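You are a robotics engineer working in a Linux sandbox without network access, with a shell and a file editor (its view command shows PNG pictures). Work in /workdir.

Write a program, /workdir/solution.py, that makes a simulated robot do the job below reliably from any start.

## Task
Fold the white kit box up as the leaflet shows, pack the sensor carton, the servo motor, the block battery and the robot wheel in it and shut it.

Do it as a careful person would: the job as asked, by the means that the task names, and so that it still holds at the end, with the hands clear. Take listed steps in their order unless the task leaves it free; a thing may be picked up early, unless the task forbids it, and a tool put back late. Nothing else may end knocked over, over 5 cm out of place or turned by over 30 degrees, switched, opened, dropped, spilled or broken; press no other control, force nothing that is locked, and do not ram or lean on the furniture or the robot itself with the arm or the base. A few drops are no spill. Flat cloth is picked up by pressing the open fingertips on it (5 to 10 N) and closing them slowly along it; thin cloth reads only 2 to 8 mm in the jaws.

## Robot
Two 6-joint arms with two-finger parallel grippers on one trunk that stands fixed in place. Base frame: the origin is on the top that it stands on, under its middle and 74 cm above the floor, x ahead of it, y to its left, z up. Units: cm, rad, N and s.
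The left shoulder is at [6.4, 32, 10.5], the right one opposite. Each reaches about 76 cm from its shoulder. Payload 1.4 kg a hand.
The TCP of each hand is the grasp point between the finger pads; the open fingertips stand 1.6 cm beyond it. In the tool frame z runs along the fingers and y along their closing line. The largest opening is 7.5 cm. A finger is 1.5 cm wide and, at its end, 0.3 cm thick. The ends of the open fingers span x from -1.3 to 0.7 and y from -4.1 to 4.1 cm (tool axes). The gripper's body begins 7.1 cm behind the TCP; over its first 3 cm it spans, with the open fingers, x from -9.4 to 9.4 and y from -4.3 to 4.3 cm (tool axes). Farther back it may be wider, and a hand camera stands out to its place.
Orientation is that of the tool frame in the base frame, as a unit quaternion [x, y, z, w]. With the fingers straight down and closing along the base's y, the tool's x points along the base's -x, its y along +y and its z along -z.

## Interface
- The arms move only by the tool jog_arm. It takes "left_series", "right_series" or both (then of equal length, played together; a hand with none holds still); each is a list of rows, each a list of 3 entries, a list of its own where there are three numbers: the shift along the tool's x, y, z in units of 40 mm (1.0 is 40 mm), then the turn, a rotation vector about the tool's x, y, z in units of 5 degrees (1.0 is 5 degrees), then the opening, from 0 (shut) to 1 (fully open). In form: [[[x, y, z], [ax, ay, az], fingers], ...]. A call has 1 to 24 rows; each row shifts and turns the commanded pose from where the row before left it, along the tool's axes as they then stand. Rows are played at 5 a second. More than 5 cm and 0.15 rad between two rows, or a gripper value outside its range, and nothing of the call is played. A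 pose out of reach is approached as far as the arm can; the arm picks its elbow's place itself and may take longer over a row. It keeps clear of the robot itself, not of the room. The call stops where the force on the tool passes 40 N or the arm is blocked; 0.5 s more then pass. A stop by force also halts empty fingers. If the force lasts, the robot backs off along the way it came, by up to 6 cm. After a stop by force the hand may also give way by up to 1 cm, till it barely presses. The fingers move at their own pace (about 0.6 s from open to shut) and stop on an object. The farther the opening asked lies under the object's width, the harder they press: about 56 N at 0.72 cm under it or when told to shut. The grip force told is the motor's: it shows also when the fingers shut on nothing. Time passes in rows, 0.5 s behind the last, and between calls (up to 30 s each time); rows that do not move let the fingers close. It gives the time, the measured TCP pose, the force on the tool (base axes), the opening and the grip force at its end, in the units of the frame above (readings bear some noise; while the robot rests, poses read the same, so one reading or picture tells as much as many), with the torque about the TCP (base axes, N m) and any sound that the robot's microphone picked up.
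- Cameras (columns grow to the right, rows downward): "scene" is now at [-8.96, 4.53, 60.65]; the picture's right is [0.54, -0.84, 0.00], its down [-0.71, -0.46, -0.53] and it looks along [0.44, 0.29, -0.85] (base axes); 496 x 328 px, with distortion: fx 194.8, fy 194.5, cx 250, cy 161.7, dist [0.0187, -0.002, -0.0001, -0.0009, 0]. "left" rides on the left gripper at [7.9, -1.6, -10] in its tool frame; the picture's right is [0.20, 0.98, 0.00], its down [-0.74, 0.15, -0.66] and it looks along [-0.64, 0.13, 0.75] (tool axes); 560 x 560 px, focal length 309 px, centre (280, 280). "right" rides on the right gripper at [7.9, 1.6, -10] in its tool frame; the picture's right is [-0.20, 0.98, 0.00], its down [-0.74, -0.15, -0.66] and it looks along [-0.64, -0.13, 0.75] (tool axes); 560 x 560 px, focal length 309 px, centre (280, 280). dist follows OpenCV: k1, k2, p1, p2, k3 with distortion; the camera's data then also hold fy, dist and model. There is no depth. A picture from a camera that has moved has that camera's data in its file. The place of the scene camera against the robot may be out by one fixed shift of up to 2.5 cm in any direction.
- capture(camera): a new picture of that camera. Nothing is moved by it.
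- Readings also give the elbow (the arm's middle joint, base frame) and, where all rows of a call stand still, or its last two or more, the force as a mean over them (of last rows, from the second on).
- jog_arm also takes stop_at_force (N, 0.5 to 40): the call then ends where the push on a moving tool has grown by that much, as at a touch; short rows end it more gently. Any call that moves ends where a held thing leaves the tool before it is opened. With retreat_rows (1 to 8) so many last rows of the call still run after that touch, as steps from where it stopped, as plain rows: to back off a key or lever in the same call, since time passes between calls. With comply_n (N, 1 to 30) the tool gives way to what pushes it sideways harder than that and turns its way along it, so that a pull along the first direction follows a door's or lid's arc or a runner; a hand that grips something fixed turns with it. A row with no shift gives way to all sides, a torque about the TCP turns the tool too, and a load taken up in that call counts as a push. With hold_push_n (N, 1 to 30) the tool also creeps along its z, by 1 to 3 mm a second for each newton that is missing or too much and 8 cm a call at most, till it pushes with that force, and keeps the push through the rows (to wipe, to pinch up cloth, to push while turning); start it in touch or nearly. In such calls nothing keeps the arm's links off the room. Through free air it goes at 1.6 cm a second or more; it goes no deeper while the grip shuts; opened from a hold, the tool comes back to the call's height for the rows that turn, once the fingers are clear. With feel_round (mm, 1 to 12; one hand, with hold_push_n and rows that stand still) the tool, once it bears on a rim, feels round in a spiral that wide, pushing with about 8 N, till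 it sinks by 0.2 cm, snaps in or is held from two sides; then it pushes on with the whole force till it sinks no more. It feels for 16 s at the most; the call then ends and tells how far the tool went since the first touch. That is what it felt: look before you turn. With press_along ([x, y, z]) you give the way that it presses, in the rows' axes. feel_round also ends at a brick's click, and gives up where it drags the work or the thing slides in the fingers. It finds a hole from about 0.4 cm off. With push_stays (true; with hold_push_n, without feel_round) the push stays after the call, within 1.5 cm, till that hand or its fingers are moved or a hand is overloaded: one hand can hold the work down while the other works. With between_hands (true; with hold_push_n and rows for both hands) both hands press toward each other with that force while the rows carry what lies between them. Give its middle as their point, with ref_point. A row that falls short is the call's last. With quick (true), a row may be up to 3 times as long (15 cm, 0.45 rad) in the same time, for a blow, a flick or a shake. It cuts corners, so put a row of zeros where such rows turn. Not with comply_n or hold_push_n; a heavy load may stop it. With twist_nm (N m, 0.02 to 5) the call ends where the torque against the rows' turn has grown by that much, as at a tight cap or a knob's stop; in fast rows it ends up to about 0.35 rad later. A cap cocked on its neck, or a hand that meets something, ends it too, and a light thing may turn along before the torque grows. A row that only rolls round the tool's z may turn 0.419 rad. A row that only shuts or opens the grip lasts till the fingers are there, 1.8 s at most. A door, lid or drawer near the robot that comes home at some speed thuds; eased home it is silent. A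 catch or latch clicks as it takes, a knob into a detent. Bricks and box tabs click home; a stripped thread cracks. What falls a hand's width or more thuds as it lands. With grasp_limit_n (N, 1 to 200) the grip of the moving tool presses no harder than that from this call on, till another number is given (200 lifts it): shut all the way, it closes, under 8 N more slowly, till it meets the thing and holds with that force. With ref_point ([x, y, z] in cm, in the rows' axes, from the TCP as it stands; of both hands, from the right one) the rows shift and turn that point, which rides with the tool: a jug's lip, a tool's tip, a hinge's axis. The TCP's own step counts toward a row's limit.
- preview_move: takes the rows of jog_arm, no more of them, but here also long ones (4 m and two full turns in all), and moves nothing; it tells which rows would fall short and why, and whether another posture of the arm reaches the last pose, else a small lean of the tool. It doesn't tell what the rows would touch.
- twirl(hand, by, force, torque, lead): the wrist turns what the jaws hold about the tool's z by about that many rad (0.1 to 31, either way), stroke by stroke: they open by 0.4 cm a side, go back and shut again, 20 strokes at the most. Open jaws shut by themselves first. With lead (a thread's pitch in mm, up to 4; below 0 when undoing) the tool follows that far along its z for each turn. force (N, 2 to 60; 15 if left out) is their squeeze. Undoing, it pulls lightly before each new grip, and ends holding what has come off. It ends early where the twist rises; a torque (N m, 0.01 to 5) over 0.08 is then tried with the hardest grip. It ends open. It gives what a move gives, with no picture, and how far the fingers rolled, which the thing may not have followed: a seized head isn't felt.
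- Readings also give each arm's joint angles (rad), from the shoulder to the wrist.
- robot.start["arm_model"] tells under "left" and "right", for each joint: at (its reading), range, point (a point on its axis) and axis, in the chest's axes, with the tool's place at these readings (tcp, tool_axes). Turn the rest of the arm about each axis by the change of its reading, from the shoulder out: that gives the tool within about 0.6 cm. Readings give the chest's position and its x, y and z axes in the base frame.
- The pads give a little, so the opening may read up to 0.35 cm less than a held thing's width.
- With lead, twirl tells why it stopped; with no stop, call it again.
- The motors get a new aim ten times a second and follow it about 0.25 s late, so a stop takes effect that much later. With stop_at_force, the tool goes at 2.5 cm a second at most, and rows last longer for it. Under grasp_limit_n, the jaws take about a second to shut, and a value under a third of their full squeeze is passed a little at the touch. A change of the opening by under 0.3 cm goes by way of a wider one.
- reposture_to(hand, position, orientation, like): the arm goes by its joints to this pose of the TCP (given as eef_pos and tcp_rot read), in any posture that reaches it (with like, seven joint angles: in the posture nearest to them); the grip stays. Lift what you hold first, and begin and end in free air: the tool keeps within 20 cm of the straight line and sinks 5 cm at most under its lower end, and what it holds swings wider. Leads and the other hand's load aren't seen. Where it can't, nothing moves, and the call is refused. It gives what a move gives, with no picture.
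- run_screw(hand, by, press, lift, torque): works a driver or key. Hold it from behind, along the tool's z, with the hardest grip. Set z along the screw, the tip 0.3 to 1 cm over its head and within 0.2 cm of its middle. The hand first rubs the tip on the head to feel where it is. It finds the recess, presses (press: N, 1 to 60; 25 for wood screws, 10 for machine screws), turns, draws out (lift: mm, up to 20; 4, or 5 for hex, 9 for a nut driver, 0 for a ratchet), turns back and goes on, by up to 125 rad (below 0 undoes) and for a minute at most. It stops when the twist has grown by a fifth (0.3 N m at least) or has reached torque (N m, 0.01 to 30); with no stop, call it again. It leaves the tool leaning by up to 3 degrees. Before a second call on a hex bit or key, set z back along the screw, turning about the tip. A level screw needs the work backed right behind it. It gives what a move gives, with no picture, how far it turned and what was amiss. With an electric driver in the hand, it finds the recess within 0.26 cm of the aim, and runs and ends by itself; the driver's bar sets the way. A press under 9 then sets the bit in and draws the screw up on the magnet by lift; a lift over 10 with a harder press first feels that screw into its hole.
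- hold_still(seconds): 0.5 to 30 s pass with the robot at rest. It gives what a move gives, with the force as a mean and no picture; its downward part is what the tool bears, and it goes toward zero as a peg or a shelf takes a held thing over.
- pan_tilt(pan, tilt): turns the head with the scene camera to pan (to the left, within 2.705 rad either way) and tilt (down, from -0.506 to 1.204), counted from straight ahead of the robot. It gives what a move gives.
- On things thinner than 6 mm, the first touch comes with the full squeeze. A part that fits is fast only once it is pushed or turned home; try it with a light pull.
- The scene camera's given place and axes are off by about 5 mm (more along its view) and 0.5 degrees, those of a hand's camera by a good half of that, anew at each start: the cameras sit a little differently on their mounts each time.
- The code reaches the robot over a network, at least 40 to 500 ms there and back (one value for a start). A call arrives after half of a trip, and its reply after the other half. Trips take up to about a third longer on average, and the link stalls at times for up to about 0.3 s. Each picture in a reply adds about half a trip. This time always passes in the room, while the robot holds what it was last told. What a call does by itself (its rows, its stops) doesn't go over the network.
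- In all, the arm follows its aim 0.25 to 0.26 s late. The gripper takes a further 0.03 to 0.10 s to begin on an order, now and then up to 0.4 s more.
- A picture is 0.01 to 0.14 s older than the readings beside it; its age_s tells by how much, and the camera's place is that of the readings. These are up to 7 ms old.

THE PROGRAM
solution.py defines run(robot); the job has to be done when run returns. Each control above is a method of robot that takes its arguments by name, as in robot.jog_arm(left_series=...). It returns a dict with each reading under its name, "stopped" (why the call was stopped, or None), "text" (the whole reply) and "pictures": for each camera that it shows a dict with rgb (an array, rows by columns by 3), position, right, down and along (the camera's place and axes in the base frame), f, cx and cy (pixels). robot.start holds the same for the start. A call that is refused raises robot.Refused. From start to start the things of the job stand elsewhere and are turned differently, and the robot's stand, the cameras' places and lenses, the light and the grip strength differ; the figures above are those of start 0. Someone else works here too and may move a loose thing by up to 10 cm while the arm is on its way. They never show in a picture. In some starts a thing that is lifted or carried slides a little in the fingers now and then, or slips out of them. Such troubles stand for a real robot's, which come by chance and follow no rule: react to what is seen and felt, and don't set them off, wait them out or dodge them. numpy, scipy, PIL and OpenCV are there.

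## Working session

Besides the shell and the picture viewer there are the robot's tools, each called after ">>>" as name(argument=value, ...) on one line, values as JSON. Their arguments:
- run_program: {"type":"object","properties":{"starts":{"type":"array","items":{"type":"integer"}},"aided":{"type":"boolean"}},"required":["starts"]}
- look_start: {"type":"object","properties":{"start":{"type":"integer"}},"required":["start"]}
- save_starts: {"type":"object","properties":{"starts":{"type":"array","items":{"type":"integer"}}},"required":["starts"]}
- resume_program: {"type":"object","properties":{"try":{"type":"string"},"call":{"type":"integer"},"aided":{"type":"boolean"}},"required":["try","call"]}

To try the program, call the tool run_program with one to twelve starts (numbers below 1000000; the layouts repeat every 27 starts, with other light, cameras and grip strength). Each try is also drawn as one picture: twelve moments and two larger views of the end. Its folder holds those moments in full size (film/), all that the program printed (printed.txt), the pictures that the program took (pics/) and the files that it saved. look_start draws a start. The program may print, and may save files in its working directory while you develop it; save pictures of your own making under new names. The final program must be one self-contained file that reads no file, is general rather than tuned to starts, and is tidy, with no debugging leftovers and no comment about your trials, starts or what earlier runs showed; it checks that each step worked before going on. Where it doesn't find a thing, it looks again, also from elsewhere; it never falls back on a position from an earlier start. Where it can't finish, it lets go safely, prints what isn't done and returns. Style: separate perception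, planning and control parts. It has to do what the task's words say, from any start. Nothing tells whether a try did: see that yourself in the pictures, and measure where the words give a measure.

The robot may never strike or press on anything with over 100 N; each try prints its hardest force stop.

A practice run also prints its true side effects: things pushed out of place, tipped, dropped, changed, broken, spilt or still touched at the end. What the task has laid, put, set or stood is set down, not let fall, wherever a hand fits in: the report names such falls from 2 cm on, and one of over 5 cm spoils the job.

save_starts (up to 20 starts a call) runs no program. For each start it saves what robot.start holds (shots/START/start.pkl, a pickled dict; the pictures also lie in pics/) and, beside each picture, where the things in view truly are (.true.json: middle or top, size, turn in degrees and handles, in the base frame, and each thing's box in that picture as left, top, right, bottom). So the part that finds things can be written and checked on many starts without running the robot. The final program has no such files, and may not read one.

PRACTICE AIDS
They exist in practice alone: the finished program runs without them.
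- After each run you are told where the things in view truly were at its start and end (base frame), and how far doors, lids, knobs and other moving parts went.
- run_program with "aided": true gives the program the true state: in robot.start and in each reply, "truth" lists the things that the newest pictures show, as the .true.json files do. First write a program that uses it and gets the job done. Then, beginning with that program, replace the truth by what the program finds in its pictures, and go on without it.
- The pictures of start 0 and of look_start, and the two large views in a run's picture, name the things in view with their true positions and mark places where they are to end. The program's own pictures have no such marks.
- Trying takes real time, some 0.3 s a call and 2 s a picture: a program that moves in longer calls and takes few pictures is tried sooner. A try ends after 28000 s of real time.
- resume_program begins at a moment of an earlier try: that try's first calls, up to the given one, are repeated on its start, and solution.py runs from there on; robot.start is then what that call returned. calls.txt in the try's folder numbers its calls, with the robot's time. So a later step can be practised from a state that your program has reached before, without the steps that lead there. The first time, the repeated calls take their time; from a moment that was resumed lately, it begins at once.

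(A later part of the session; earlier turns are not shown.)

```bash
cd /workdir; python3 - <<'E'
p='src/c_zplanner.py'; s=open(p).read()
a=s.index("    HOLD_SPOTS = {'bottom'"); b=s.index("    def reach(")
s=s[:a]+'''
    def __init__(self, estimate, room):
        self.estimate, self.room = estimate, room

'''+s[b:]
a=s.index("    def holds("); b=s.index("    def with_holder(")
s=s[:a]+'''    def holds(self, hand, task):
        """All ways for a hand to hold the box for a task, best first: worth, places, axes and balls."""
        places, axes, cost = (np.concatenate(parts) for parts in zip(*map(hold_options, task.hold_on)))
        tcp = places - axes @ fingertip(0, 0)
        q, margin = self.reach(hand, tcp, axes, -task.hold_force * Z)
        margin = np.minimum(margin, self.reach(hand, tcp + (6 - CARD) * Z, axes, 0 * Z)[1])
        ok = (margin > self.LEAST) & (self.room.table_margin(self.estimate.origin + places @ self.estimate.heading.T) > 2.5)
        places, axes, gripping = places[ok], axes[ok], task.hold_on[0] in WALLS
        gaps, centres, radii = self.space(hand, q[:, ok], 0.0, raised_panels(task.states), BLADE_BALLS * gripping)
        moving = raised_panels(task.states, LID_PARTS) if gripping else []
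        safety = np.min([margin[ok], gaps, centres[0, :, TIP_BALLS:BLADE_BALLS, 2].min(1) - 0.7,
                         self.room.box_clearance(centres[0, :, :BLADE_BALLS], radii[:BLADE_BALLS], moving)], 0)
        worth = np.minimum(safety, self.ENOUGH) - cost[ok] - 0.03 * np.linalg.norm(places - task.near, axis=1)
        order = [i for i in np.argsort(-worth) if safety[i] > self.LEAST]
        return worth[order], places[order], axes[order], (np.concatenate(centres[:, order, BLADE_BALLS:-4], 1), np.tile(radii[BLADE_BALLS:-4], 2))

'''+s[b:]
open(p,'w').write(s)

p='src/c_plan.py'; s=open(p).read()
s=s.replace('''def raised_panels(states):
    """The panels that stand off the table in any of these states of the box, each with its placement."""
    found = {}
    for angles in states:
        for name, (R, t) in fold(angles).items():
''','''def raised_panels(states, names=tuple(PANELS)):
    """The panels that stand off the table in any of these states of the box, each with its placement."""
    found = {}
    for angles in states:
        for name in names:
            R, t = placement(name, angles)
''')
open(p,'w').write(s)

p='src/a_geometry.py'; s=open(p).read()
s=s.replace('''HINGES = [name for name in PANELS if name != 'bottom']
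''','''HINGES = [name for name in PANELS if name != 'bottom']
WALLS = ('side', 1), ('side', -1)
FRONT_PARTS = 'front wall', 'wall top', 'inner wall'
LID_PARTS = 'back wall', 'lid', 'flap', ('wing', 1), ('wing', -1)
''')
open(p,'w').write(s)

p='src/c_shapes.py'; s=open(p).read()
s=s.replace('''class Task:
''','''HOLD_SPOTS = {'bottom': ((-4, 0, 4), (-5, 0, 5)), 'front wall': ((9,), (-4, 0, 4)), 'back wall': ((-9,), (-4, 0, 4)),
              'lid': ((-13.5, -17.5, -21), (-4.5, 0, 4.5))}


@functools.cache
def hold_options(name):
    """Places and tool axes with which a hand grips a standing wall or presses on a flat panel, and their costs."""
    if name in WALLS:
        spots = [(u, name[1] * (HALF_WIDTH + 0.1), 2.2) for u in (-1, 1, 3)]
        axes = [hanging(blades * X, lean * X) for blades in (1, -1) for lean in (10, 20, 30, 40, 50, 60)]
    else:
        spots = list(itertools.product(*HOLD_SPOTS[name], [CARD]))
        tilts = [0 * X] + [size * level(way) for size in (15, 30, 42) for way in range(0, 360, 30)]
        axes = [hanging(level(yaw), lean) for lean in tilts for yaw in range(0, 360, 45)]
    places, axes = np.repeat(spots, len(axes), 0), np.tile(axes, (len(spots), 1, 1))
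    return places, axes, (0.3 if name in WALLS else 0.8) * (1 + axes[:, 2, 2])


def way_into(hold):
    """The stops from a hover to a hold."""
    light = hold.but(force=np.zeros(3))
    if hold.place[2] > 1:
        wide = light.but(opening=4.0)
        return [from_above(wide, 7), wide, light, light, hold]
    return [from_above(light, 6), light.shifted(0.7 * Z), light, hold]


class Task:
''')
a=s.index("class LidSwing("); b=s.index("class Slide(")
s=s[:a]+'''class LidSwing(Task):
    """A finger behind the lid swings back wall and lid up and over, till both together have turned by `end`."""

    SWING = np.array([(0, 0), (30, 20), (62, 33), (90, 42), (90, 90)])
    HELD_TILL = 135
    hold_on, hold_force = WALLS, 8
    options = [(abs(v) / 10 + abs(across) / 60 + abs(out - 25) / 40 + (blades % 180 > 0) / 5, (blades, v, out, across))
               for blades in range(0, 181, 45) for v in (-4, 0, 4) for out in (10, 28) for across in (-35, -18, 0, 18, 35)]

    def __init__(self, angles, end):
        super().__init__(angles)
        self.start, self.end, self.near = angles['back wall'] + angles['lid'], end, np.array([-2, 0, 0])
        self.states = [self.swung(total) for total in np.linspace(self.start, min(end, self.HELD_TILL), 8)]

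    def swung(self, total):
        wall = np.interp(total, self.SWING.sum(1), self.SWING[:, 0])
        wall += (self.angles['back wall'] - np.interp(self.start, self.SWING.sum(1), self.SWING[:, 0])) * max(0, 1 - (total - self.start) / 50)
        return {**self.angles, 'back wall': wall, 'lid': total - wall}

    def at(self, total, option, **how):
        blades, v, out, across = option
        axes = hanging(turn(Z, np.radians(blades)) @ Y, -out * X + across * Y)
        return push_on('lid', self.swung(total), (-23.63, v), X, np.interp(total, (65, 110), (1.8, 4)), axes, **how)

    def arc(self, start, end, option, **how):
        return [self.at(total, option, **how) for total in np.linspace(start, end, int(abs(end - start) / 5) + 2)]

    def legs(self, *option):
        rest = max(0.45 * self.end, self.start)
        ready, clear = self.at(self.start, option, gap=1.2), self.at(rest, option, gap=1.5)
        return [[from_above(ready, 7), ready], self.arc(self.start, self.end, option, force=1),
                self.arc(self.end, rest, option)[1::2] + [clear, from_above(clear, 0)]]


class LidShut(LidSwing):
    def __init__(self, angles):
        super().__init__(angles, 180)

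    def legs(self, *option):
        ready = self.at(self.start, option, gap=1.2)
        return [[from_above(ready, 7), ready], self.arc(self.start, self.HELD_TILL, option, force=1)]

    def closing(self, *option):
        shut = self.at(180, option, force=8)
        return self.arc(self.HELD_TILL, 178, option, force=2)[1:], [self.at(180, option, force=5), shut, shut], [self.at(180, option), from_above(shut, 9)]


'''+s[b:]
open(p,'w').write(s)

p='src/e_job.py'; s=open(p).read()
s=s.replace('''            self.fly(hand, from_above(stop, 6))
            self.glide(hand, [stop.but(force=np.zeros(3)).shifted(0.7 * Z), stop.but(force=np.zeros(3)), stop])
''','''            self.fly(hand, way_into(stop)[0])
            self.follow(hand, through([self.here(hand)] + way_into(stop)[1:], 1.5), 30)
''')
s=s.replace('''            self.follow(hand, through([stop, stop.but(force=np.zeros(3)), from_above(stop, 6)], 2))
''','''            self.follow(hand, through(way_into(stop)[::-1], 2))
''')
a=s.index("    def raise_back(")
s=s[:a]+'''    def raise_back(self):
        hand, (arc, leave) = self.begin(LidSwing(self.angles, 130))
        self.follow(hand, arc)
        self.note('bent', hand)
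        self.end(hand, leave, {'back wall': (42, 10), 'lid': (20, 10)})

    def shut_lid(self):
        task = LidShut(self.angles)
        hand, (arc,) = self.begin(task)
        lower, press, leave = task.closing(*self.choice[2])
        self.follow(hand, arc)
        self.note('bent', hand)
        self.let_go(OTHER[hand])
        self.park(OTHER[hand])
        self.note('alone', hand)
        self.follow(hand, lower)
        self.note('lowered', hand)
        self.follow(hand, press)
        self.note('pressed', hand)
        self.end(hand, leave, {'back wall': (90, 3), 'lid': (88, 8)})
'''
open(p,'w').write(s)
E
cat > exp/t.py <<'E'
UP={'right side':88,'left side':88,'right front ear':90,'left front ear':90,'right back ear':88,'left back ear':88,'inner wall':90,'wall top':90,'front wall':90}
SIM=dict(box=(28,-4,180),angles={**UP,'right lid wing':100,'left lid wing':100,'lid flap':102})
def main(d):
    d.SHOW=('ready','bent','alone','lowered','pressed','left'); d.VIEW=(90,15,(-4,0,6),50)
    d.make_room([LidLift(d.angles),LidSwing({**d.angles,'back wall':7,'lid':4},130)]); d.lift_lid()
    d.make_room([LidSwing(d.angles,130),LidShut({**d.angles,'back wall':42,'lid':20})]); d.raise_back()
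    d.make_room([LidShut(d.angles)]); d.shut_lid()
E
time python3 mim/go.py exp/t.py
```

```text
--- {} None
ready   t11 [2.5 r W- 1 -30] hold [0. 0.] lean 15 FW=90 WT=90 IW=90 FL=102 S+=89 fe+=90 be+=88 W+=100 S-=89 fe-=90 be-=88 W-=100
bent    t14 [-17.3  -7.8   7.1] F[-0.  0.  1.] w0.30 BW=18 LID=14 W-=90
left    t16 [-16.9  -7.8  11.2] F[-1.  0.  1.] w2.00 BW=4 LID=4 W-=100
goal [26.    2.   90.01] 1.9 5 t16 
ready   t25 [1.5 l FW -1 0] 
gripped t26 [6.3 0.9 2.4] F[ 0. -1.  1.] w0.95 
slid    t30 [6.2 0.8 7.2] F[ 1. -0.  2.] w3.50 
ready   t42 [1.4 r 135 0 28 0] hold [ 3.   -8.25] lean 40 BW=-0 LID=1
bent    t48 [-0.7 -0.6 13.1] F[ 2. -0. -6.] w-0.12 BW=34 LID=80 FL=104 S+=91 be+=90 W+=104 S-=91 be-=90 W-=104 box [ 0.7 -0.4 -0. ] [ 0.  0. -4.]
left    t51 [-18.4  -1.   12.3] F[-2.  0.  4.] w-0.12 BW=18 LID=45 FL=102 S+=89 be+=88 W+=100 S-=89 be-=88 W-=100
ready   t54 [1.8 r 180 0 28 0] hold [ 3.   -8.25] lean 40 
bent    t58 [-1.4  3.5 11.6] F[ 4. -2. -6.] w-0.12 BW=52 LID=71 S+=92 be+=103 W+=106 S-=92 be-=103 W-=106 box [ 3.   0.8 -0. ] [  0.   0. -17.]
alone   t63 [-0.7  2.3 11.1] F[ 1. -1. -2.] w-0.12 BW=46 LID=68 S+=89 be+=88 W+=100 S-=89 be-=88 W-=100 box [ 5.9  0.2 -0. ] [  0.  -0. -19.]
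lowered t66 [2.3 1.9 8. ] F[  7.   0. -14.] w-0.12 BW=52 LID=71 S+=92 be+=100 W+=107 S-=92 be-=101 W-=107 box [ 9.1 -1.  -0. ] [ -0.  -0. -20.]
pressed t67 [2.3 1.9 7.9] F[  8.   0. -20.] w-0.11  box [ 9.1 -1.  -0. ] [  0.  -0. -20.]
left    t68 [-14.4   2.5   9.2] F[-1. -0.  0.] w-0.12 BW=26 LID=46 S+=89 be+=88 W+=100 S-=89 be-=88 W-=100
real	0m42.898s
user	0m39.979s
sys	0m0.730s
```

View /workdir/view/a.png

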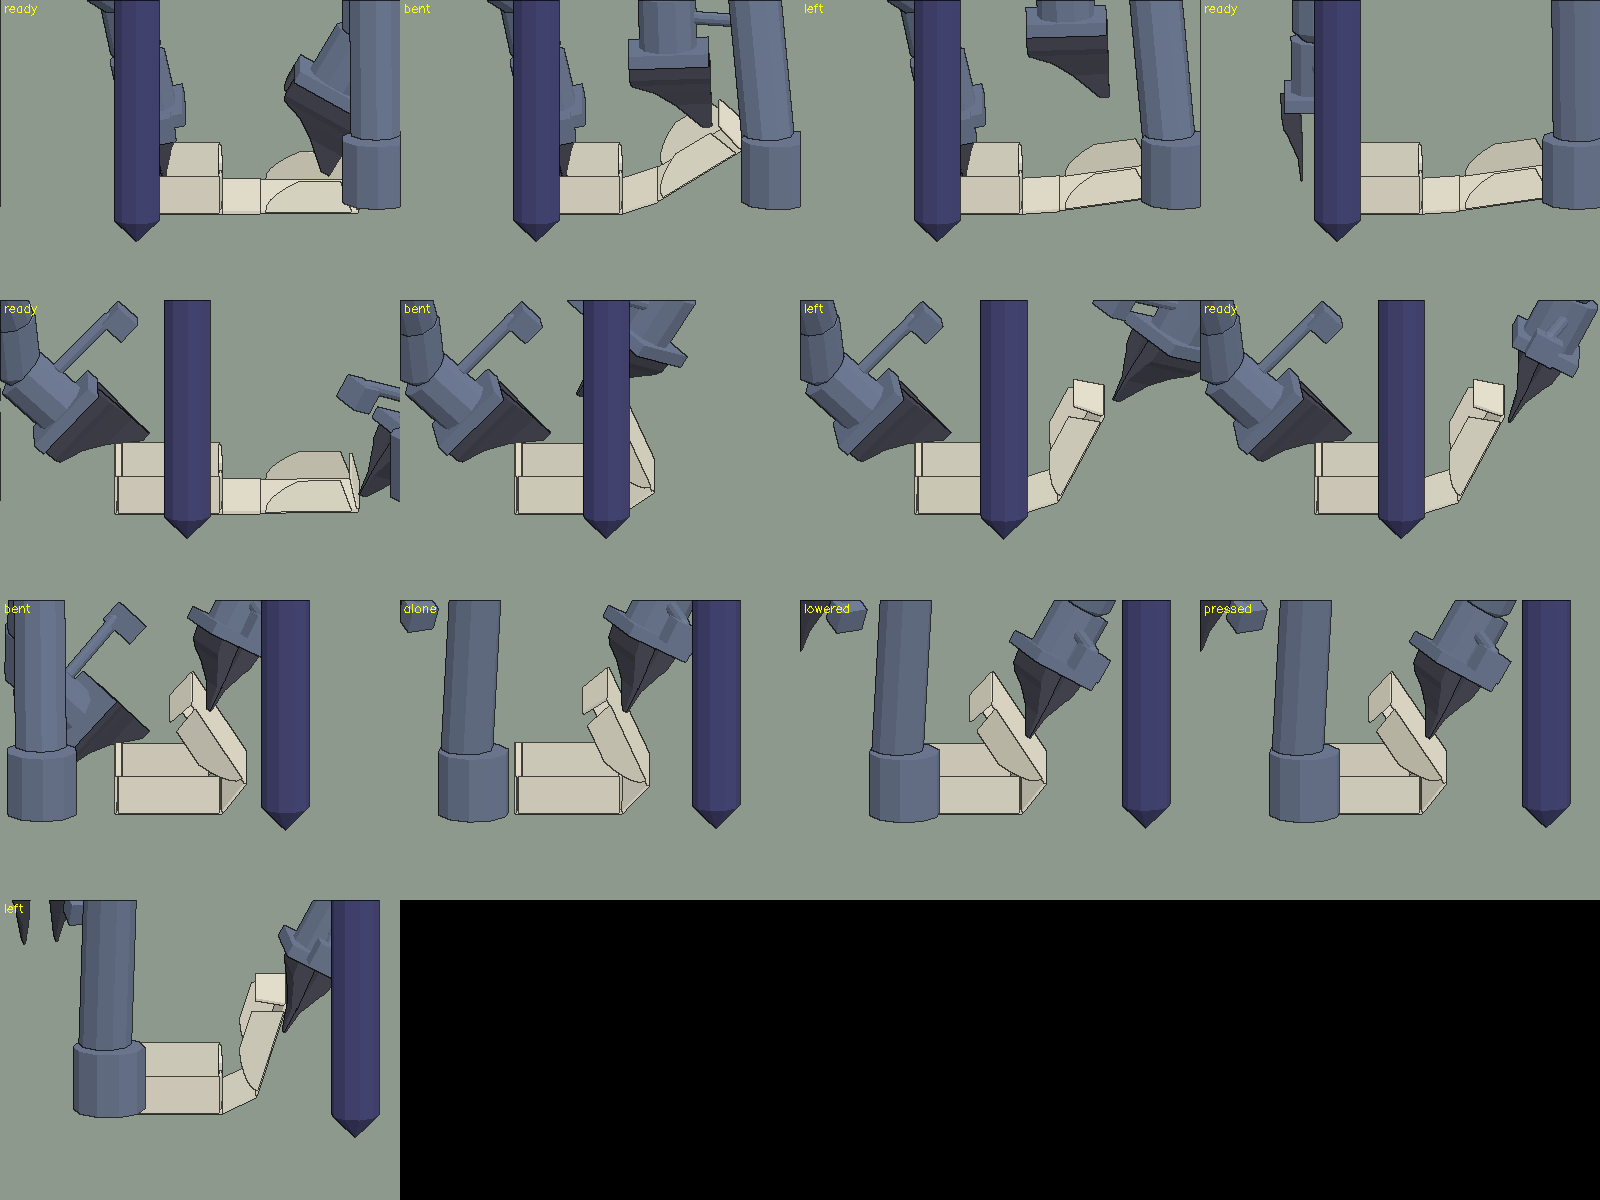

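```bash
cd /workdir; python3 - <<'E'
p='mim/sim.py'; s=open(p).read()
s=s.replace("mu_f=1.0,mu_t=.6,mu_c=.6,kc=.0134,keep=.52,Lmin=10","mu_f=.5,mu_t=.4,mu_c=.4,kc=.0134,keep=.52,Lmin=6")
s=s.replace("frictionloss=\"{2e-4*L}\"","frictionloss=\"{1.3e-3*L}\" solreffriction=\".004 1\" solimpfriction=\".999 .9999 .001\"").replace('armature="2e-5"','armature="1e-4"')
s=s.replace("s.lo=s.hi.copy()\n","s.lo=s.hi.copy(); s.hj=np.array([m.joint(n).id for n in s.hn]); s.My=np.array([.016*max(PAN[n][4],Lmin) for n in s.hn])\n")
s=s.replace("s.hi[i]=np.radians(a)/keep; m.qpos_spring[s.ha[i]]=np.radians(a)","s.hi[i]=np.radians(np.interp(a,s.REST[1],s.REST[0]))\n        s.crease()")
s=s.replace("a=d.qpos[s.ha]; s.hi=np.maximum(s.hi,a); s.lo=np.minimum(s.lo,a); m.qpos_spring[s.ha]=s.keep*(s.hi+s.lo)","s.crease()")
s=s.replace("a=s.d.qpos[s.ha]; s.hi=np.maximum(s.hi,a); s.m.qpos_spring[s.ha]=s.keep*(s.hi+s.lo)","s.crease()")
s=s.replace("    def angles(s):","""    REST=np.array([(0,0),(14,0),(19,3),(33,10),(44,16),(55,24),(88,40),(115,54),(138,65),(172,84),(230,112)]).T
    def crease(s):
        s.hi=np.maximum(s.hi,s.d.qpos[s.ha]); rest=np.radians(np.interp(np.degrees(s.hi),*s.REST))
        s.m.qpos_spring[s.ha]=rest; s.m.jnt_stiffness[s.hj]=s.My/np.maximum(s.hi-rest,np.radians(14))
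    def angles(s):""")
open(p,'w').write(s)
p='src/c_shapes.py'; s=open(p).read()
s=s.replace("SWING = np.array([(0, 0), (30, 20), (62, 33), (90, 42), (90, 90)])","SWING = np.array([(0, 0), (20, 9), (90, 12), (90, 90)])")
s=s.replace("np.interp(total, (65, 110), (1.8, 4))","np.interp(total, (65, 100, 115, 180), (1.8, 4.5, 4.5, 2.5))")
open(p,'w').write(s)
p='src/e_job.py'; s=open(p).read()
s=s.replace("LidSwing(self.angles, 130)","LidSwing(self.angles, 112)").replace("{'back wall': (42, 10), 'lid': (20, 10)}","{'back wall': (45, 10), 'lid': (6, 8)}")
open(p,'w').write(s)
E
cat > exp/t.py <<'E'
UP={'right side':88,'left side':88,'right front ear':90,'left front ear':90,'right back ear':88,'left back ear':88,'inner wall':90,'wall top':90,'front wall':90}
SIM=dict(box=(26,2,180),angles={**UP,'right lid wing':100,'left lid wing':100,'lid flap':102})
def main(d):
    d.SHOW=('bent','alone','lowered','pressed','left'); d.VIEW=(-90,15,(-4,0,6),50)
    d.make_room([LidLift(d.angles),LidSwing({**d.angles,'back wall':7,'lid':4},112)]); d.lift_lid()
    d.make_room([LidSwing(d.angles,112),LidShut({**d.angles,'back wall':42,'lid':6})]); d.raise_back()
    d.make_room([LidShut(d.angles)]); d.shut_lid()
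E
time python3 mim/go.py exp/t.py
```

```text
--- {} None
ready   t11 [2.5 r W- 1 -30] hold [0. 0.] lean 15 FW=90 WT=90 IW=90 FL=102 S+=91 fe+=90 be+=88 W+=100 S-=91 fe-=90 be-=88 W-=100
bent    t14 [-17.3  -7.8   7.1] F[-0.  0.  2.] w0.30 BW=19 LID=13 W-=90
left    t16 [-16.9  -7.7  11.2] F[-1.  0.  1.] w2.00 BW=1 LID=-0 W-=92
ready   t33 [1.4 r 180 0 10 0] hold [ 3.   -8.25] lean 50 
bent    t38 [-4.   1.4 13.1] F[ 3.  2. -7.] w-0.12 BW=32 LID=90 be+=116 W+=116 be-=117 W-=116 box [ 0.4  0.2 -0. ] [ 0.  0. -1.]
left    t41 [-19.9   0.4  11.9] F[-1. -0.  4.] w-0.12 BW=11 LID=43 be+=92 W+=107 be-=92 W-=106
ready   t55 [1.8 r 180 0 28 0] hold [ 3.   -8.25] lean 40 LID=40
bent    t59 [-1.8  3.3 10.9] F[ 4. -2. -4.] w-0.12 BW=38 LID=85 be+=113 W+=116 be-=113 W-=116 box [ 3.4  0.5 -0. ] [  0.   0. -17.]
alone   t65 [-0.8  2.3 10.8] F[ 1. -0. -1.] w-0.12 BW=12 LID=43 be+=90 W+=108 be-=90 W-=108 box [20.1 -2.3 -0. ] [  0.   0. -15.]
lowered t67 [2.6 1.5 4.7] F[ 2.  0. -3.] w-0.12  box [21.1 -2.  -0. ] [  0.  -0. -12.]
pressed t68 [1.2 1.7 2.2] F[ 0.  1. -3.] w-0.12  box [21.1 -2.  -0. ] [  0.  -0. -12.]
left    t70 [-18.4  -0.4   9.2] F[-0.  1.  1.] w-0.12 
real	0m38.750s
user	0m36.081s
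sys	0m0.276s
```

```bash
cd /workdir; python3 - <<'E'
p='src/c_shapes.py'; s=open(p).read()
a=s.index("class LidLift("); b=s.index("class Slide(")
s=s[:a]+'''class BackRaise(Task):
    """Takes a wing between the fingers and raises the back wall by it, pulling so that the lid stays in line."""

    hold_on = ('bottom',)
    options = [(abs(last - first - 95) / 100 + (blades < 0) / 5, (s, blades, first, last))
               for s in (1, -1) for blades in (1, -1) for first in (-45, -30, -15, 0) for last in (35, 50)]

    def __init__(self, angles):
        super().__init__(angles)
        self.near = np.array([-2, 0, 0])
        self.states = [{**angles, 'back wall': wall, 'lid': np.interp(wall, (angles['back wall'], 90), (angles['lid'], 7))}
                       for wall in np.linspace(angles['back wall'], 90, 16)]

    def legs(self, s, blades, first, last):
        stops, inward = [], np.clip(self.angles['wing', s], 90, 105)
        for angles, lean in zip(self.states, np.linspace(first, last, len(self.states))):
            R = placement('lid', angles)[0]
            wing = placement(('wing', s), {**angles, ('wing', s): inward})[0]
            fingers = wing @ [-np.sin(np.radians(lean) - to_rotvec(R)[1]), -s * np.cos(np.radians(lean) - to_rotvec(R)[1]), 0]
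            grip = pinch_on(('wing', s), {**angles, ('wing', s): inward}, (-19, 9.2 * s), frame(fingers, blades * s * wing[:, 2]))
            stops.append(grip.but(force=R @ [-2, 0, 2] * min(len(stops) / 2, 1)))
        ready, rest = stops[0].but(opening=3.5), stops[8].but(force=np.zeros(3))
        free = rest.but(opening=3.0)
        return [[ready.backed(6), ready], stops[:1] * 2, stops + [stops[-1].but(force=4 * X)], stops[-2:8:-1] + [rest, free, free, free.backed(5)]]


class LidShut(Task):
    """A fingertip behind the lid brings the back wall upright, then swings the lid over and presses it home."""

    HELD_TILL = 138
    hold_on, hold_force = WALLS, 8
    options = [(abs(v) / 10 + abs(across) / 60 + abs(out - 40) / 40 + (blades % 180 > 0) / 5, (blades, v, out, across))
               for blades in range(0, 181, 45) for v in (-4, 0, 4) for out in (25, 40) for across in (-35, -18, 0, 18, 35)]

    def __init__(self, angles):
        super().__init__(angles)
        self.start, self.near = angles['back wall'] + angles['lid'], np.array([-2, 0, 0])
        self.states = [self.swung(total) for total in np.linspace(self.start, self.HELD_TILL, 8)]

    def swung(self, total):
        wall = min(total - self.angles['lid'], 90)
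        return {**self.angles, 'back wall': wall, 'lid': total - wall}

    def at(self, total, option, **how):
        blades, v, out, across = option
        axes = hanging(turn(Z, np.radians(blades)) @ Y, -np.interp(total, (70, 130), (out, 20)) * X + across * Y)
        return push_on('lid', self.swung(total), (-23.63, v), X, np.interp(total, (50, 85, 110, 180), (2.5, 5, 5, 2.5)), axes, **how)

    def arc(self, start, end, option, **how):
        return [self.at(total, option, **how) for total in np.linspace(start, end, int(abs(end - start) / 4) + 2)]

    def legs(self, *option):
        ready, shut = self.at(self.start, option, gap=1.2), self.at(180, option, force=8)
        return [[from_above(ready, 7), ready], self.arc(self.start, self.HELD_TILL, option, force=2),
                self.arc(self.HELD_TILL, 178, option, force=2)[1:], [self.at(180, option, force=5), shut, shut],
                [self.at(180, option), from_above(shut, 9)]]


'''+s[b:]
open(p,'w').write(s)
p='src/e_job.py'; s=open(p).read()
a=s.index("    def lift_lid(")
s=s[:a]+'''    def raise_back(self):
        hand, (grip, lift, leave) = self.begin(BackRaise(self.angles))
        self.follow(hand, grip, 15)
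        self.follow(hand, lift)
        self.note('bent', hand)
        self.arms.wait(10)
        self.end(hand, leave, {'back wall': (47, 10), 'lid': (2, 6)})

    def shut_lid(self):
        hand, (arc, lower, press, leave) = self.begin(LidShut(self.angles))
        self.follow(hand, arc)
        self.note('bent', hand)
        self.let_go(OTHER[hand])
        self.park(OTHER[hand])
        self.note('alone', hand)
        self.follow(hand, lower)
        self.note('lowered', hand)
        self.follow(hand, press)
        self.note('pressed', hand)
        self.end(hand, leave, {'back wall': (90, 3), 'lid': (88, 8)})
'''
s=s.replace("way_into(stop)[1:], 1.5), 30)","way_into(stop)[1:], 1.5), 200)")
open(p,'w').write(s)
E
cat > exp/t.py <<'E'
UP={'right side':88,'left side':88,'right front ear':90,'left front ear':90,'right back ear':88,'left back ear':88,'inner wall':90,'wall top':90,'front wall':90}
SIM=dict(box=(26,2,180),angles={**UP,'right lid wing':100,'left lid wing':100,'lid flap':102})
def main(d):
    d.SHOW=('ready','bent','alone','lowered','pressed','left'); d.VIEW=(-90,15,(-4,0,6),50)
    d.make_room([BackRaise(d.angles),LidShut({**d.angles,'back wall':47,'lid':2})]); d.raise_back()
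    d.make_room([LidShut(d.angles)]); d.shut_lid()
E
time python3 mim/go.py exp/t.py
```

```text
--- {} None
goal None 0.0 59 t0 FW=90 WT=90 IW=90 FL=102 S+=91 fe+=90 be+=88 W+=100 S-=91 fe-=90 be-=88 W-=100Traceback (most recent call last):
  File "/tmp/mimsrc.py", line 1653, in main
    d.make_room([BackRaise(d.angles),LidShut({**d.angles,'back wall':47,'lid':2})]); d.raise_back()
    ~~~~~~~~~~~^^^^^^^^^^^^^^^^^^^^^^^^^^^^^^^^^^^^^^^^^^^^^^^^^^^^^^^^^^^^^^^^^^^^
  File "/tmp/mimsrc.py", line 1470, in make_room
    raise Failed('there is no place on the table where the hands reach it')
Failed: there is no place on the table where the hands reach it

real	0m15.693s
user	0m14.337s
sys	0m0.456s
```

```bash
cd /workdir; cat > exp/t2.py <<'E'
UP={'right side':88,'left side':88,'right front ear':90,'left front ear':90,'right back ear':88,'left back ear':88,'inner wall':90,'wall top':90,'front wall':90}
SIM=dict(box=(26,2,180),angles={**UP,'right lid wing':100,'left lid wing':100,'lid flap':102})
def main(d):
    t=BackRaise(d.angles); why(d,t); w=d.planner.ways(t.paths,t.still); print([(round(x[0],1),x[1],x[2]) for x in w[:6]]); print(len(d.planner.holds('left',t)[0]))
    for hd in range(0,360,30):
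        print(hd,[ '%5.1f'%max(-9,(lambda: (d.E.place_box([x,y,np.radians(hd)],.1,.01), d.planner.choose(t)[0])[1])()) for x in (20,26,32) for y in (-8,0,8)])
E
time python3 mim/go.py exp/t2.py
```

```text
--- {} None
-5.8 left (-1, -1, 0, 35) [(-5.8, 0), (6.4, 0), (11.7, 0), (2.8, 2)] 15 [1.07 0.96 0.56 1.54 1.72 2.63]
-5.8 left (-1, -1, 0, 50) [(-5.8, 0), (6.4, 0), (11.7, 0), (2.8, 2)] 15 [1.07 0.96 0.56 1.54 1.72 2.63]
-6.0 right (1, -1, -45, 35) [(-6.0, 9), (2.0, 1), (0.4, 5), (1.2, 1)] 15 [ 1.23  0.96  0.64  2.14  1.68 -0.12]
[]
16
0 [' -9.0', ' -9.0', ' -9.0', ' -9.0', ' -9.0', ' -9.0', ' -9.0', ' -9.0', ' -9.0']
30 [' -9.0', ' -9.0', ' -9.0', ' -9.0', ' -9.0', ' -9.0', ' -9.0', ' -9.0', ' -9.0']
60 [' -9.0', ' -9.0', ' -9.0', ' -9.0', ' -9.0', ' -9.0', ' -9.0', ' -9.0', ' -9.0']
90 [' -9.0', ' -9.0', ' -9.0', ' -9.0', ' -9.0', ' -9.0', ' -9.0', ' -9.0', ' -9.0']
120 [' -9.0', ' -9.0', ' -9.0', ' -9.0', ' -9.0', ' -9.0', ' -9.0', ' -9.0', ' -9.0']
150 [' -9.0', ' -9.0', ' -9.0', ' -0.8', ' -9.0', ' -9.0', ' -9.0', ' -9.0', ' -9.0']
180 [' -9.0', ' -9.0', ' -9.0', ' -9.0', ' -9.0', ' -9.0', ' -9.0', ' -9.0', ' -9.0']
210 [' -9.0', ' -9.0', ' -9.0', ' -9.0', ' -9.0', ' -0.8', ' -9.0', ' -9.0', ' -9.0']
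240 [' -9.0', ' -9.0', ' -9.0', ' -9.0', ' -9.0', ' -9.0', ' -9.0', ' -9.0', ' -9.0']
270 [' -9.0', ' -9.0', ' -9.0', ' -9.0', ' -9.0', ' -9.0', ' -9.0', ' -9.0', ' -9.0']
300 [' -9.0', ' -9.0', ' -9.0', ' -9.0', ' -9.0', ' -9.0', ' -9.0', ' -9.0', ' -9.0']
330 [' -9.0', ' -9.0', ' -9.0', ' -9.0', ' -9.0', ' -9.0', ' -9.0', ' -9.0', ' -9.0']
real	0m21.145s
user	0m19.801s
sys	0m0.260s
```

```bash
cd /workdir; python3 - <<'E'
p='src/c_shapes.py'; s=open(p).read()
a=s.index("class BackRaise("); b=s.index("class LidShut(")
s=s[:a]+'''class BackRaise(Task):
    """Takes a wing between the fingers and raises the back wall by it, pulling so that the lid stays in line.

    The hand turns less than the lid does, so the wing pivots between the pads.
    """

    hold_on = ('bottom',)
    options = [((90 - top) / 50 + (blades < 0) / 5 + (first + 45) / 200, (s, blades, first, top))
               for s in (1, -1) for blades in (1, -1) for first in (-40, -20, 0) for top in (90, 78, 66)]

    def __init__(self, angles):
        super().__init__(angles)
        self.near, self.states = np.array([-2, 0, 0]), self.rising(90)[::2]

    def rising(self, top):
        return [{**self.angles, 'back wall': wall, 'lid': lid} for wall, lid in np.linspace((self.angles['back wall'], self.angles['lid']), (top, 7), 17)]

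    def legs(self, s, blades, first, top):
        stops, bend = [], {('wing', s): np.clip(self.angles['wing', s], 90, 105)}
        for angles, lean in zip(self.rising(top), np.radians(np.linspace(first, -55, 17))):
            wing = placement(('wing', s), {**angles, **bend})[0]
            axes = frame(wing @ [-np.sin(lean), -s * np.cos(lean), 0], blades * s * wing[:, 2])
            pull = placement('lid', angles)[0] @ [-2, 0, 2] * min(len(stops) / 2, 1)
            stops.append(pinch_on(('wing', s), {**angles, **bend}, (-18.5, 9.3 * s), axes).but(force=pull))
        ready, rest = stops[0].but(opening=3.5), stops[8].but(force=np.zeros(3))
        free = rest.but(opening=3.0)
        return [[ready.backed(6), ready], stops[:1] * 2, stops, stops[-2:8:-1] + [rest, free, free, free.backed(5)]]


'''+s[b:]
open(p,'w').write(s)
E
time python3 mim/go.py exp/t2.py;  time python3 mim/go.py exp/t.py
```

```text
--- {} None
-0.9 right (-1, -1, -40, 66) [(-0.9, 10), (2.8, 1), (12.1, 0), (1.6, 1)] 16 [ 0.92  0.62  1.08  1.63  1.84 -0.79]
-0.9 right (-1, -1, -20, 66) [(-0.9, 10), (6.4, 1), (12.7, 0), (3.0, 0)] 16 [ 0.92  0.62  1.08  1.63  1.84 -0.79]
-0.9 right (-1, -1, 0, 66) [(-0.9, 10), (6.4, 0), (13.3, 1), (2.7, 2)] 16 [ 0.92  0.62  1.08  1.63  1.84 -0.79]
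[]
16
0 [' -9.0', ' -9.0', ' -9.0', ' -9.0', ' -9.0', ' -9.0', ' -9.0', ' -9.0', ' -9.0']
30 [' -9.0', ' -9.0', ' -9.0', ' -9.0', ' -9.0', ' -9.0', ' -9.0', ' -9.0', ' -9.0']
60 [' -9.0', ' -9.0', ' -9.0', ' -9.0', ' -9.0', ' -9.0', ' -9.0', ' -9.0', ' -9.0']
90 [' -9.0', ' -9.0', ' -9.0', '  0.7', ' -9.0', ' -9.0', '  0.5', ' -9.0', ' -9.0']
120 ['  1.3', '  0.9', ' -9.0', '  1.2', '  0.5', ' -9.0', '  1.0', ' -9.0', ' -9.0']
150 ['  0.8', '  1.0', ' -9.0', '  0.3', ' -0.2', ' -9.0', ' -9.0', ' -9.0', ' -9.0']
180 [' -9.0', ' -9.0', ' -9.0', ' -9.0', ' -9.0', ' -9.0', ' -9.0', ' -9.0', ' -9.0']
210 [' -9.0', '  1.0', '  0.8', ' -9.0', ' -0.2', '  0.3', ' -9.0', ' -9.0', ' -9.0']
240 [' -9.0', '  0.9', '  1.3', ' -9.0', '  0.5', '  1.2', ' -9.0', ' -9.0', '  1.0']
270 [' -9.0', ' -9.0', ' -9.0', ' -9.0', ' -9.0', '  0.6', ' -9.0', ' -9.0', '  0.4']
300 [' -9.0', ' -9.0', ' -9.0', ' -9.0', ' -9.0', ' -9.0', ' -9.0', ' -9.0', ' -9.0']
330 [' -9.0', ' -9.0', ' -9.0', ' -9.0', ' -9.0', ' -9.0', ' -9.0', ' -9.0', ' -9.0']
--- {} None
goal [ 26.     6.   250.02] 0.8 23 t0 FW=90 WT=90 IW=90 FL=102 S+=91 fe+=90 be+=88 W+=100 S-=91 fe-=90 be-=88 W-=100
ready   t7 [1.3 l S+ -1 0] 
gripped t8 [0.9 8.3 2.4] F[-1. -1.  2.] w0.29 
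slid    t21 [0.8 8.1 7.4] F[-1. -0.  1.] w3.50 S-=89
ready   t35 [1.1 l 1 1 -20 66] hold [ 0. -5.] lean 30 FL=123
bent    t40 [-8.7  7.6 11.2] F[ 0. -0.  5.] w0.29 BW=47 LID=6 FL=107 W+=94 box [ 1.2 -0.9 -0. ] [-0. -0. -6.]
left    t44 [-15.5   7.8  13.7] F[-1. -1.  1.] w3.00 BW=18 LID=-1 W+=95
goal [26.    2.   90.01] 0.9 6 t44 
ready   t53 [1.3 l S+ -1 0] 
gripped t54 [1.  8.8 2.8] F[-0.  0.  1.] w0.19 BW=19 box [-0.   0.7  0.2] [ 0. -1.  0.]
slid    t66 [1.1 8.3 7.3] F[-0.  1.  2.] w3.50 S+=89
ready   t81 [1.3 r 135 0 40 18] hold [ 3.   -8.25] lean 40 BW=6 LID=-5 FL=131
bent    t88 [-1.  -1.3 10.1] F[ 1. -1. -1.] w-0.12 BW=18 LID=-1 FL=108 box [-0.1 -0.2 -0. ] [-0.  0.  1.]
alone   t94 [-1.  -1.3 10.1] F[ 1. -1. -1.] w-0.12  box [-0.3  0.  -0. ] [ 0. -0. -1.]
lowered t97 [2.4 0.4 4.5] F[ 2. -1. -4.] w-0.12  box [-0.3  0.  -0. ] [ 0. -0. -1.]
pressed t98 [0.4 1.6 1.7] F[ 1. -0. -3.] w-0.12  box [-0.3  0.  -0. ] [ 0. -0. -1.]
left    t100 [ 3.5 -0.2  9.3] F[-1.  1.  1.] w-0.12 
real	0m29.839s
user	0m27.705s
sys	0m0.236s

real	1m3.044s
user	0m58.559s
sys	0m1.294s
```

```bash
cd /workdir; python3 - <<'E'
p='src/c_shapes.py'; s=open(p).read()
a=s.index("class BackRaise("); b=s.index("class Slide(")
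s=s[:a]+'''class LidLift(Task):
    """Takes a standing wing between the fingers and lifts the lid by it, so far that it stays off the table.

    Where the hand turns less than the lid does, the wing pivots between the pads.
    """

    hold_on, hold_force = ('bottom',), 22
    options = [((first - last) / 70, (s, first, last)) for s in (1, -1) for first in (-40, -25, -10, 5) for last in {first, -40, -55} if last <= first]

    def __init__(self, angles):
        super().__init__(angles)
        self.near = np.array([-3, 0, 0])
        self.states = [{**angles, 'back wall': wall, 'lid': lid} for wall, lid in np.linspace((angles['back wall'], angles['lid']), (48, 7), 11)]

    def legs(self, s, first, last):
        stops, bend = [], {('wing', s): np.clip(self.angles['wing', s], 90, 105)}
        for angles, lean in zip(self.states, np.radians(np.linspace(first, last, len(self.states)))):
            wing = placement(('wing', s), {**angles, **bend})[0]
            axes = frame(wing @ [-np.sin(lean), -s * np.cos(lean), 0], -s * wing[:, 2])
            lift = placement('lid', angles)[0][:, 2] * min(len(stops), 2.5)
            stops.append(pinch_on(('wing', s), {**angles, **bend}, (-18.5, 9.2 * s), axes).but(force=lift))
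        ready, rest = stops[0].but(opening=3.0), stops[4].but(force=np.zeros(3))
        free = rest.but(opening=3.0)
        return [[from_above(ready, 7), ready], stops[:1] * 2, stops, stops[-2:4:-1] + [rest, free, free, free.backed(5)]]


class LidSwing(Task):
    """A finger behind the lid brings the back wall upright and swings the lid on, till both have turned by `end`.

    It pushes upward as much as it can: a level push would bend the lid's crease before that of the back wall.
    """

    HELD_TILL = 138
    hold_on, hold_force = WALLS, 10
    options = [(abs(v) / 10 + abs(across) / 60 + abs(out - 42) / 50 + (blades % 180 > 0) / 5, (blades, v, out, across))
               for blades in range(0, 181, 45) for v in (-4, 0, 4) for out in (30, 42) for across in (-35, -18, 0, 18, 35)]

    def __init__(self, angles, end=106):
        super().__init__(angles)
        self.start, self.end, self.near = angles['back wall'] + angles['lid'], end, np.array([-2, 0, 0])
        self.states = [self.swung(total) for total in np.linspace(self.start, min(end, self.HELD_TILL), 8)]

    def swung(self, total):
        wall = min(total - self.angles['lid'] - min((total - self.start) / 2, 8), 90)
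        return {**self.angles, 'back wall': wall, 'lid': total - wall}

    def at(self, total, option, **how):
        blades, v, out, across = option
        axes = hanging(turn(Z, np.radians(blades)) @ Y, -np.interp(total, (70, 130), (out, 20)) * X + across * Y)
        return push_on('lid', self.swung(total), (-23.63, v), X, np.interp(total, (20, 85, 110, 180), (2.2, 5, 5, 2.5)), axes, **how)

    def arc(self, start, end, option, **how):
        return [self.at(total, option, **how) for total in np.linspace(start, end, int(abs(end - start) / 4) + 2)]

    def approach(self, option):
        ready = self.at(self.start, option, gap=1.3)
        return [from_above(ready.backed(4), 7), ready.backed(4), ready]

    def legs(self, *option):
        clear = self.at(45, option, gap=1.5)
        return [self.approach(option), self.arc(self.start, self.end, option, force=2),
                self.arc(self.end, 45, option)[1::2] + [clear, clear.backed(5)]]


class LidShut(LidSwing):
    def __init__(self, angles):
        super().__init__(angles, 180)

    def legs(self, *option):
        shut = self.at(180, option, force=8)
        return [self.approach(option), self.arc(self.start, self.HELD_TILL, option, force=2),
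                self.arc(self.HELD_TILL, 178, option, force=2)[1:], [self.at(180, option, force=5), shut, shut],
                [self.at(180, option), from_above(shut, 9)]]


'''+s[b:]
open(p,'w').write(s)
p='src/e_job.py'; s=open(p).read()
a=s.index("    def raise_back("); b=s.index("    def shut_lid(")
s=s[:a]+'''    def lift_lid(self):
        hand, (grip, lift, leave) = self.begin(LidLift(self.angles))
        self.follow(hand, grip, 15)
        self.follow(hand, lift)
        self.note('bent', hand)
        self.end(hand, leave, {'back wall': (17, 8), 'lid': (1, 5)})

    def raise_back(self):
        hand, (arc, leave) = self.begin(LidSwing(self.angles))
        self.follow(hand, arc)
        self.note('bent', hand)
        self.arms.wait(5)
        self.end(hand, leave, {'back wall': (45, 10), 'lid': (3, 8)})

'''+s[b:]
open(p,'w').write(s)
E
cat > exp/t.py <<'E'
UP={'right side':88,'left side':88,'right front ear':90,'left front ear':90,'right back ear':88,'left back ear':88,'inner wall':90,'wall top':90,'front wall':90}
SIM=dict(box=(26,2,180),angles={**UP,'right lid wing':100,'left lid wing':100,'lid flap':102})
def main(d):
    d.SHOW=('ready','bent','alone','lowered','pressed','left'); d.VIEW=(-90,15,(-4,0,6),50)
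    d.make_room([LidLift(d.angles),LidSwing({**d.angles,'back wall':17})]); d.lift_lid()
    d.make_room([LidSwing(d.angles),LidShut({**d.angles,'back wall':47,'lid':2})]); d.raise_back()
    d.make_room([LidShut(d.angles)]); d.shut_lid()
E
sed -i 's/BackRaise/LidLift/' exp/t2.py; (time python3 mim/go.py exp/t2.py) > /tmp/o2 2>&1 &  time python3 mim/go.py exp/t.py; wait; cat /tmp/o2
```

```text
--- {} None
ready   t12 [2.0 r -1 -40 -55] hold [0. 0.] lean 42 FW=90 WT=90 IW=90 FL=102 S+=91 fe+=90 be+=88 W+=100 S-=91 fe-=90 be-=88 W-=100
bent    t16 [-12.6  -7.6  10.1] F[2. 1. 4.] w0.30 BW=46 LID=6
left    t18 [-18.9  -7.9  10.4] F[-0.  1.  2.] w3.00 BW=16 LID=-1
ready   t34 [1.8 r 180 -4 42 0] hold [ 3.   -8.25] lean 50 
bent    t39 [-4.9 -1.4 12.2] F[ 3.  1. -3.] w-0.12 BW=90 LID=14 be+=90 be-=90
left    t43 [-22.2  -2.4  11.4] F[-2.  0.  2.] w-0.12 BW=44 LID=1
ready   t59 [0.9 r 180 4 30 0] hold [ 3.   -8.25] lean 40 BW=38 LID=-1 box [ 1.  0. -0.] [-0.  0. -5.]
bent    t65 [-0.8  6.1 10.5] F[ 2. -0. -3.] w-0.12 BW=90 LID=15 box [3.5 0.8 0. ] [  0.   0. -15.]
alone   t71 [-0.5  5.9 10.4] F[ 1.  0. -1.] w-0.12 BW=48 LID=2 box [16.8  2.7 -0. ] [ 0.  0. -0.] HITS {('right rail', 'lid flap'): 2.3}
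lowered t74 [2.6 5.5 4.8] F[ 2.  0. -4.] w-0.12 BW=43 box [21.6  2.7 -0. ] [-0.  0.  0.]
pressed t75 [1.4 5.5 2.7] F[ 1.  0. -4.] w-0.12 FL=103 box [21.8  2.7 -0. ] [ 0. -0.  0.] HITS {('right rail', 'lid flap'): 0.7}
left    t76 [-18.7   2.3   9.2] F[-0.  1.  1.] w-0.12  HITS {('right rail', 'lid flap'): 0.7}
--- {} None
2.9 right (-1, -10, -55) [(2.9, 8), (6.4, 0), (13.1, 1), (3.0, 0)] 13 [ 0.76  0.25  1.57  1.24  1.63 -0.96]
2.8 right (-1, -25, -55) [(2.9, 8), (6.1, 1), (13.4, 1), (2.8, 1)] 13 [ 0.76  0.25  1.57  1.24  1.63 -0.96]
1.9 right (1, -10, -55) [(1.9, 12), (6.4, 0), (2.3, 1), (3.0, 0)] 13 [ 0.79 -0.13  1.96  1.35  1.38 -0.71]
[(1.3, 'right', (-1, -40, -55)), (np.float64(1.2), 'right', (-1, -40, -40)), (1.1, 'right', (-1, -25, -55)), (np.float64(1.0), 'right', (-1, -25, -40)), (0.9, 'right', (1, -10, -55)), (0.9, 'right', (-1, -10, -55))]
252
0 ['  0.5', ' -9.0', '  0.5', '  0.6', ' -9.0', '  0.6', '  1.9', '  0.1', '  1.9']
30 [' -9.0', '  1.4', '  0.4', '  0.9', '  1.7', '  2.0', '  0.6', '  1.8', '  2.3']
60 [' -9.0', '  1.3', '  1.2', '  0.7', '  1.1', '  1.7', '  1.9', '  1.9', '  2.1']
90 ['  2.5', '  2.5', '  2.2', '  2.5', '  2.2', '  1.9', '  2.0', '  2.2', '  1.7']
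120 ['  2.2', '  2.6', '  2.4', '  1.9', '  2.3', '  2.1', '  1.9', '  2.3', ' -9.0']
150 ['  0.7', '  2.0', '  1.7', ' -9.0', '  1.4', '  1.1', ' -9.0', '  0.2', ' -9.0']
180 [' -9.0', ' -9.0', ' -9.0', ' -9.0', ' -9.0', ' -9.0', ' -9.0', ' -9.0', ' -9.0']
210 ['  1.7', '  2.0', '  0.7', '  1.1', '  1.4', ' -9.0', ' -9.0', '  0.2', ' -9.0']
240 ['  2.4', '  2.6', '  2.2', '  2.1', '  2.3', '  1.9', ' -9.0', '  2.3', '  1.9']
270 ['  2.2', '  2.5', '  2.5', '  1.9', '  2.2', '  2.5', '  1.7', '  2.2', '  2.0']
300 ['  1.2', '  1.3', ' -9.0', '  1.7', '  1.1', '  0.7', '  2.1', '  1.9', '  1.9']
330 ['  0.4', '  1.4', ' -9.0', '  2.0', '  1.7', '  0.7', '  2.3', '  1.8', '  0.2']

real	1m16.539s
user	1m10.177s
sys	0m0.287s
real	0m50.452s
user	0m47.081s
sys	0m0.245s
```

View /workdir/view/a.png

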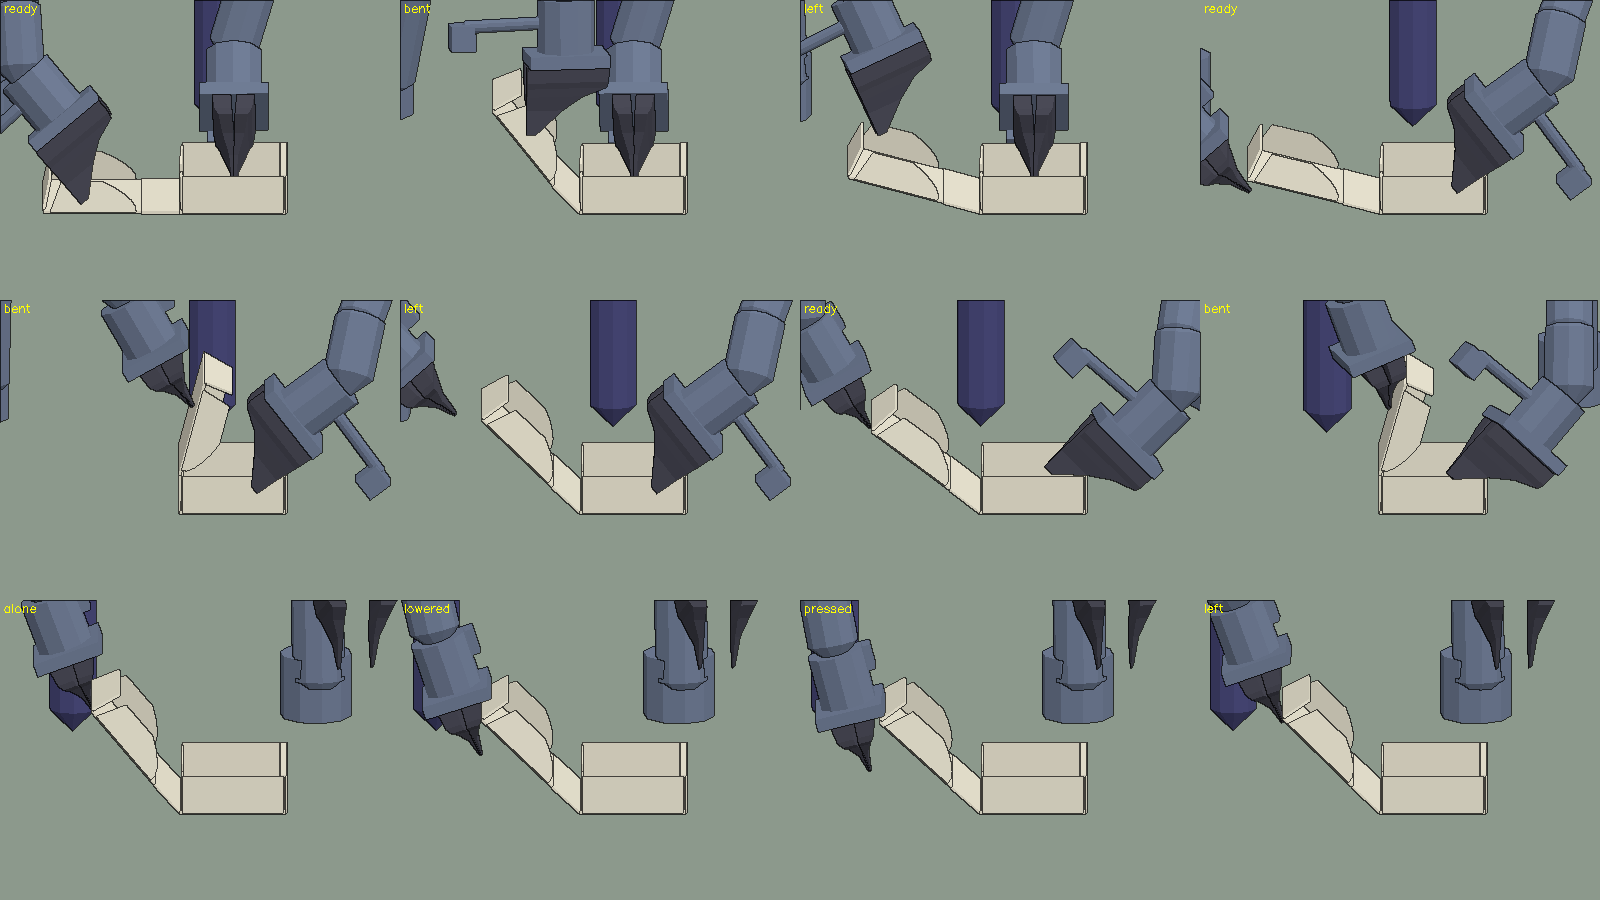

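```bash
cd /workdir; sed -i 's/    hold_on, hold_force = WALLS, 10/    hold_on, hold_force = WALLS, 20/; s/HELD_TILL = 138/HELD_TILL = 145/' src/c_shapes.py
cat > exp/t.py <<'E'
UP={'right side':88,'left side':88,'right front ear':90,'left front ear':90,'right back ear':88,'left back ear':88,'inner wall':90,'wall top':90,'front wall':90}
SIM=dict(box=(26,2,180),angles={**UP,'right lid wing':100,'left lid wing':100,'lid flap':102,'back wall':42},items={'servo motor':(29,-1,0),'sensor carton':(23,-1,0),'block battery':(29,3,0),'robot wheel':(23,4,0)})
def main(d):
    d.SHOW=('ready','step','bent','alone','lowered','pressed','left'); d.VIEW=(-90,0,(-4,0,6),50); d.CONTACTS=.5; d.STEP=7
    d.make_room([LidShut(d.angles)]); d.shut_lid()
E
time python3 mim/go.py exp/t.py | cut -c1-330
```

```text
--- {} None
ready   t14 [1.0 r 135 0 30 18] hold [ 3.   -8.25] lean 40 FW=90 WT=90 IW=90 BW=24 LID=-3 FL=131 S+=91 fe+=90 be+=88 W+=100 S-=91 fe-=90 be-=88 W-=100 box [ 1.2  0.  -0. ] [ 0.  0. -4.] | wall top/l f1 0 5, lid flap/r f-1 0 5
step    t16 [-12.5  -1.5  12. ] F[ 2. -1. -2.] w-0.12 BW=37 LID=-1 FL=110 box [ 1.6 -0.1 -0. ] [-0.  0. -8.] | wall top/l f1 0 44
step    t18 [-6.5 -1.7 12.5] F[ 1. -0. -1.] w-0.12  box [ 2.1 -0.  -0. ] [ -0.   0. -11.] | wall top/l f1 0 45
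step    t20 [-2.8 -1.6 11.5] F[ 0. -0. -1.] w-0.12  box [ 2.   0.2 -0. ] [ -0.   0. -11.] | wall top/l f1 0 38, wall top/l f1 1 22
step    t22 [-0.2 -1.2  9.4] F[ 1. -1. -1.] w-0.12  box [ 1.7  0.4 -0. ] [-0.  0. -9.] | wall top/l f1 0 38, wall top/l f1 1 22
bent    t22 [-0.2 -1.2  9.4] F[ 1. -1. -1.] w-0.12  box [ 1.7  0.4 -0. ] [-0.  0. -9.] | wall top/l f1 0 38, wall top/l f1 1 22
alone   t28 [-0.2 -1.2  9.4] F[ 1. -1. -1.] w-0.12 BW=40 box [ 1.3  0.5 -0. ] [  0.   0. -11.] | 
lowered t30 [2.4 0.4 4.5] F[ 2. -1. -4.] w-0.12  box [ 1.3  0.5 -0. ] [  0.   0. -11.] | 
pressed t31 [0.8 1.3 2.2] F[ 1. -0. -4.] w-0.12  box [ 1.3  0.5 -0. ] [  0.   0. -11.] | sensor carton/r f-1 0 8
left    t33 [ 2.  -0.3  9.3] F[-1.  1.  1.] w-0.12  | 
real	0m30.952s
user	0m29.427s
sys	0m0.259s
```

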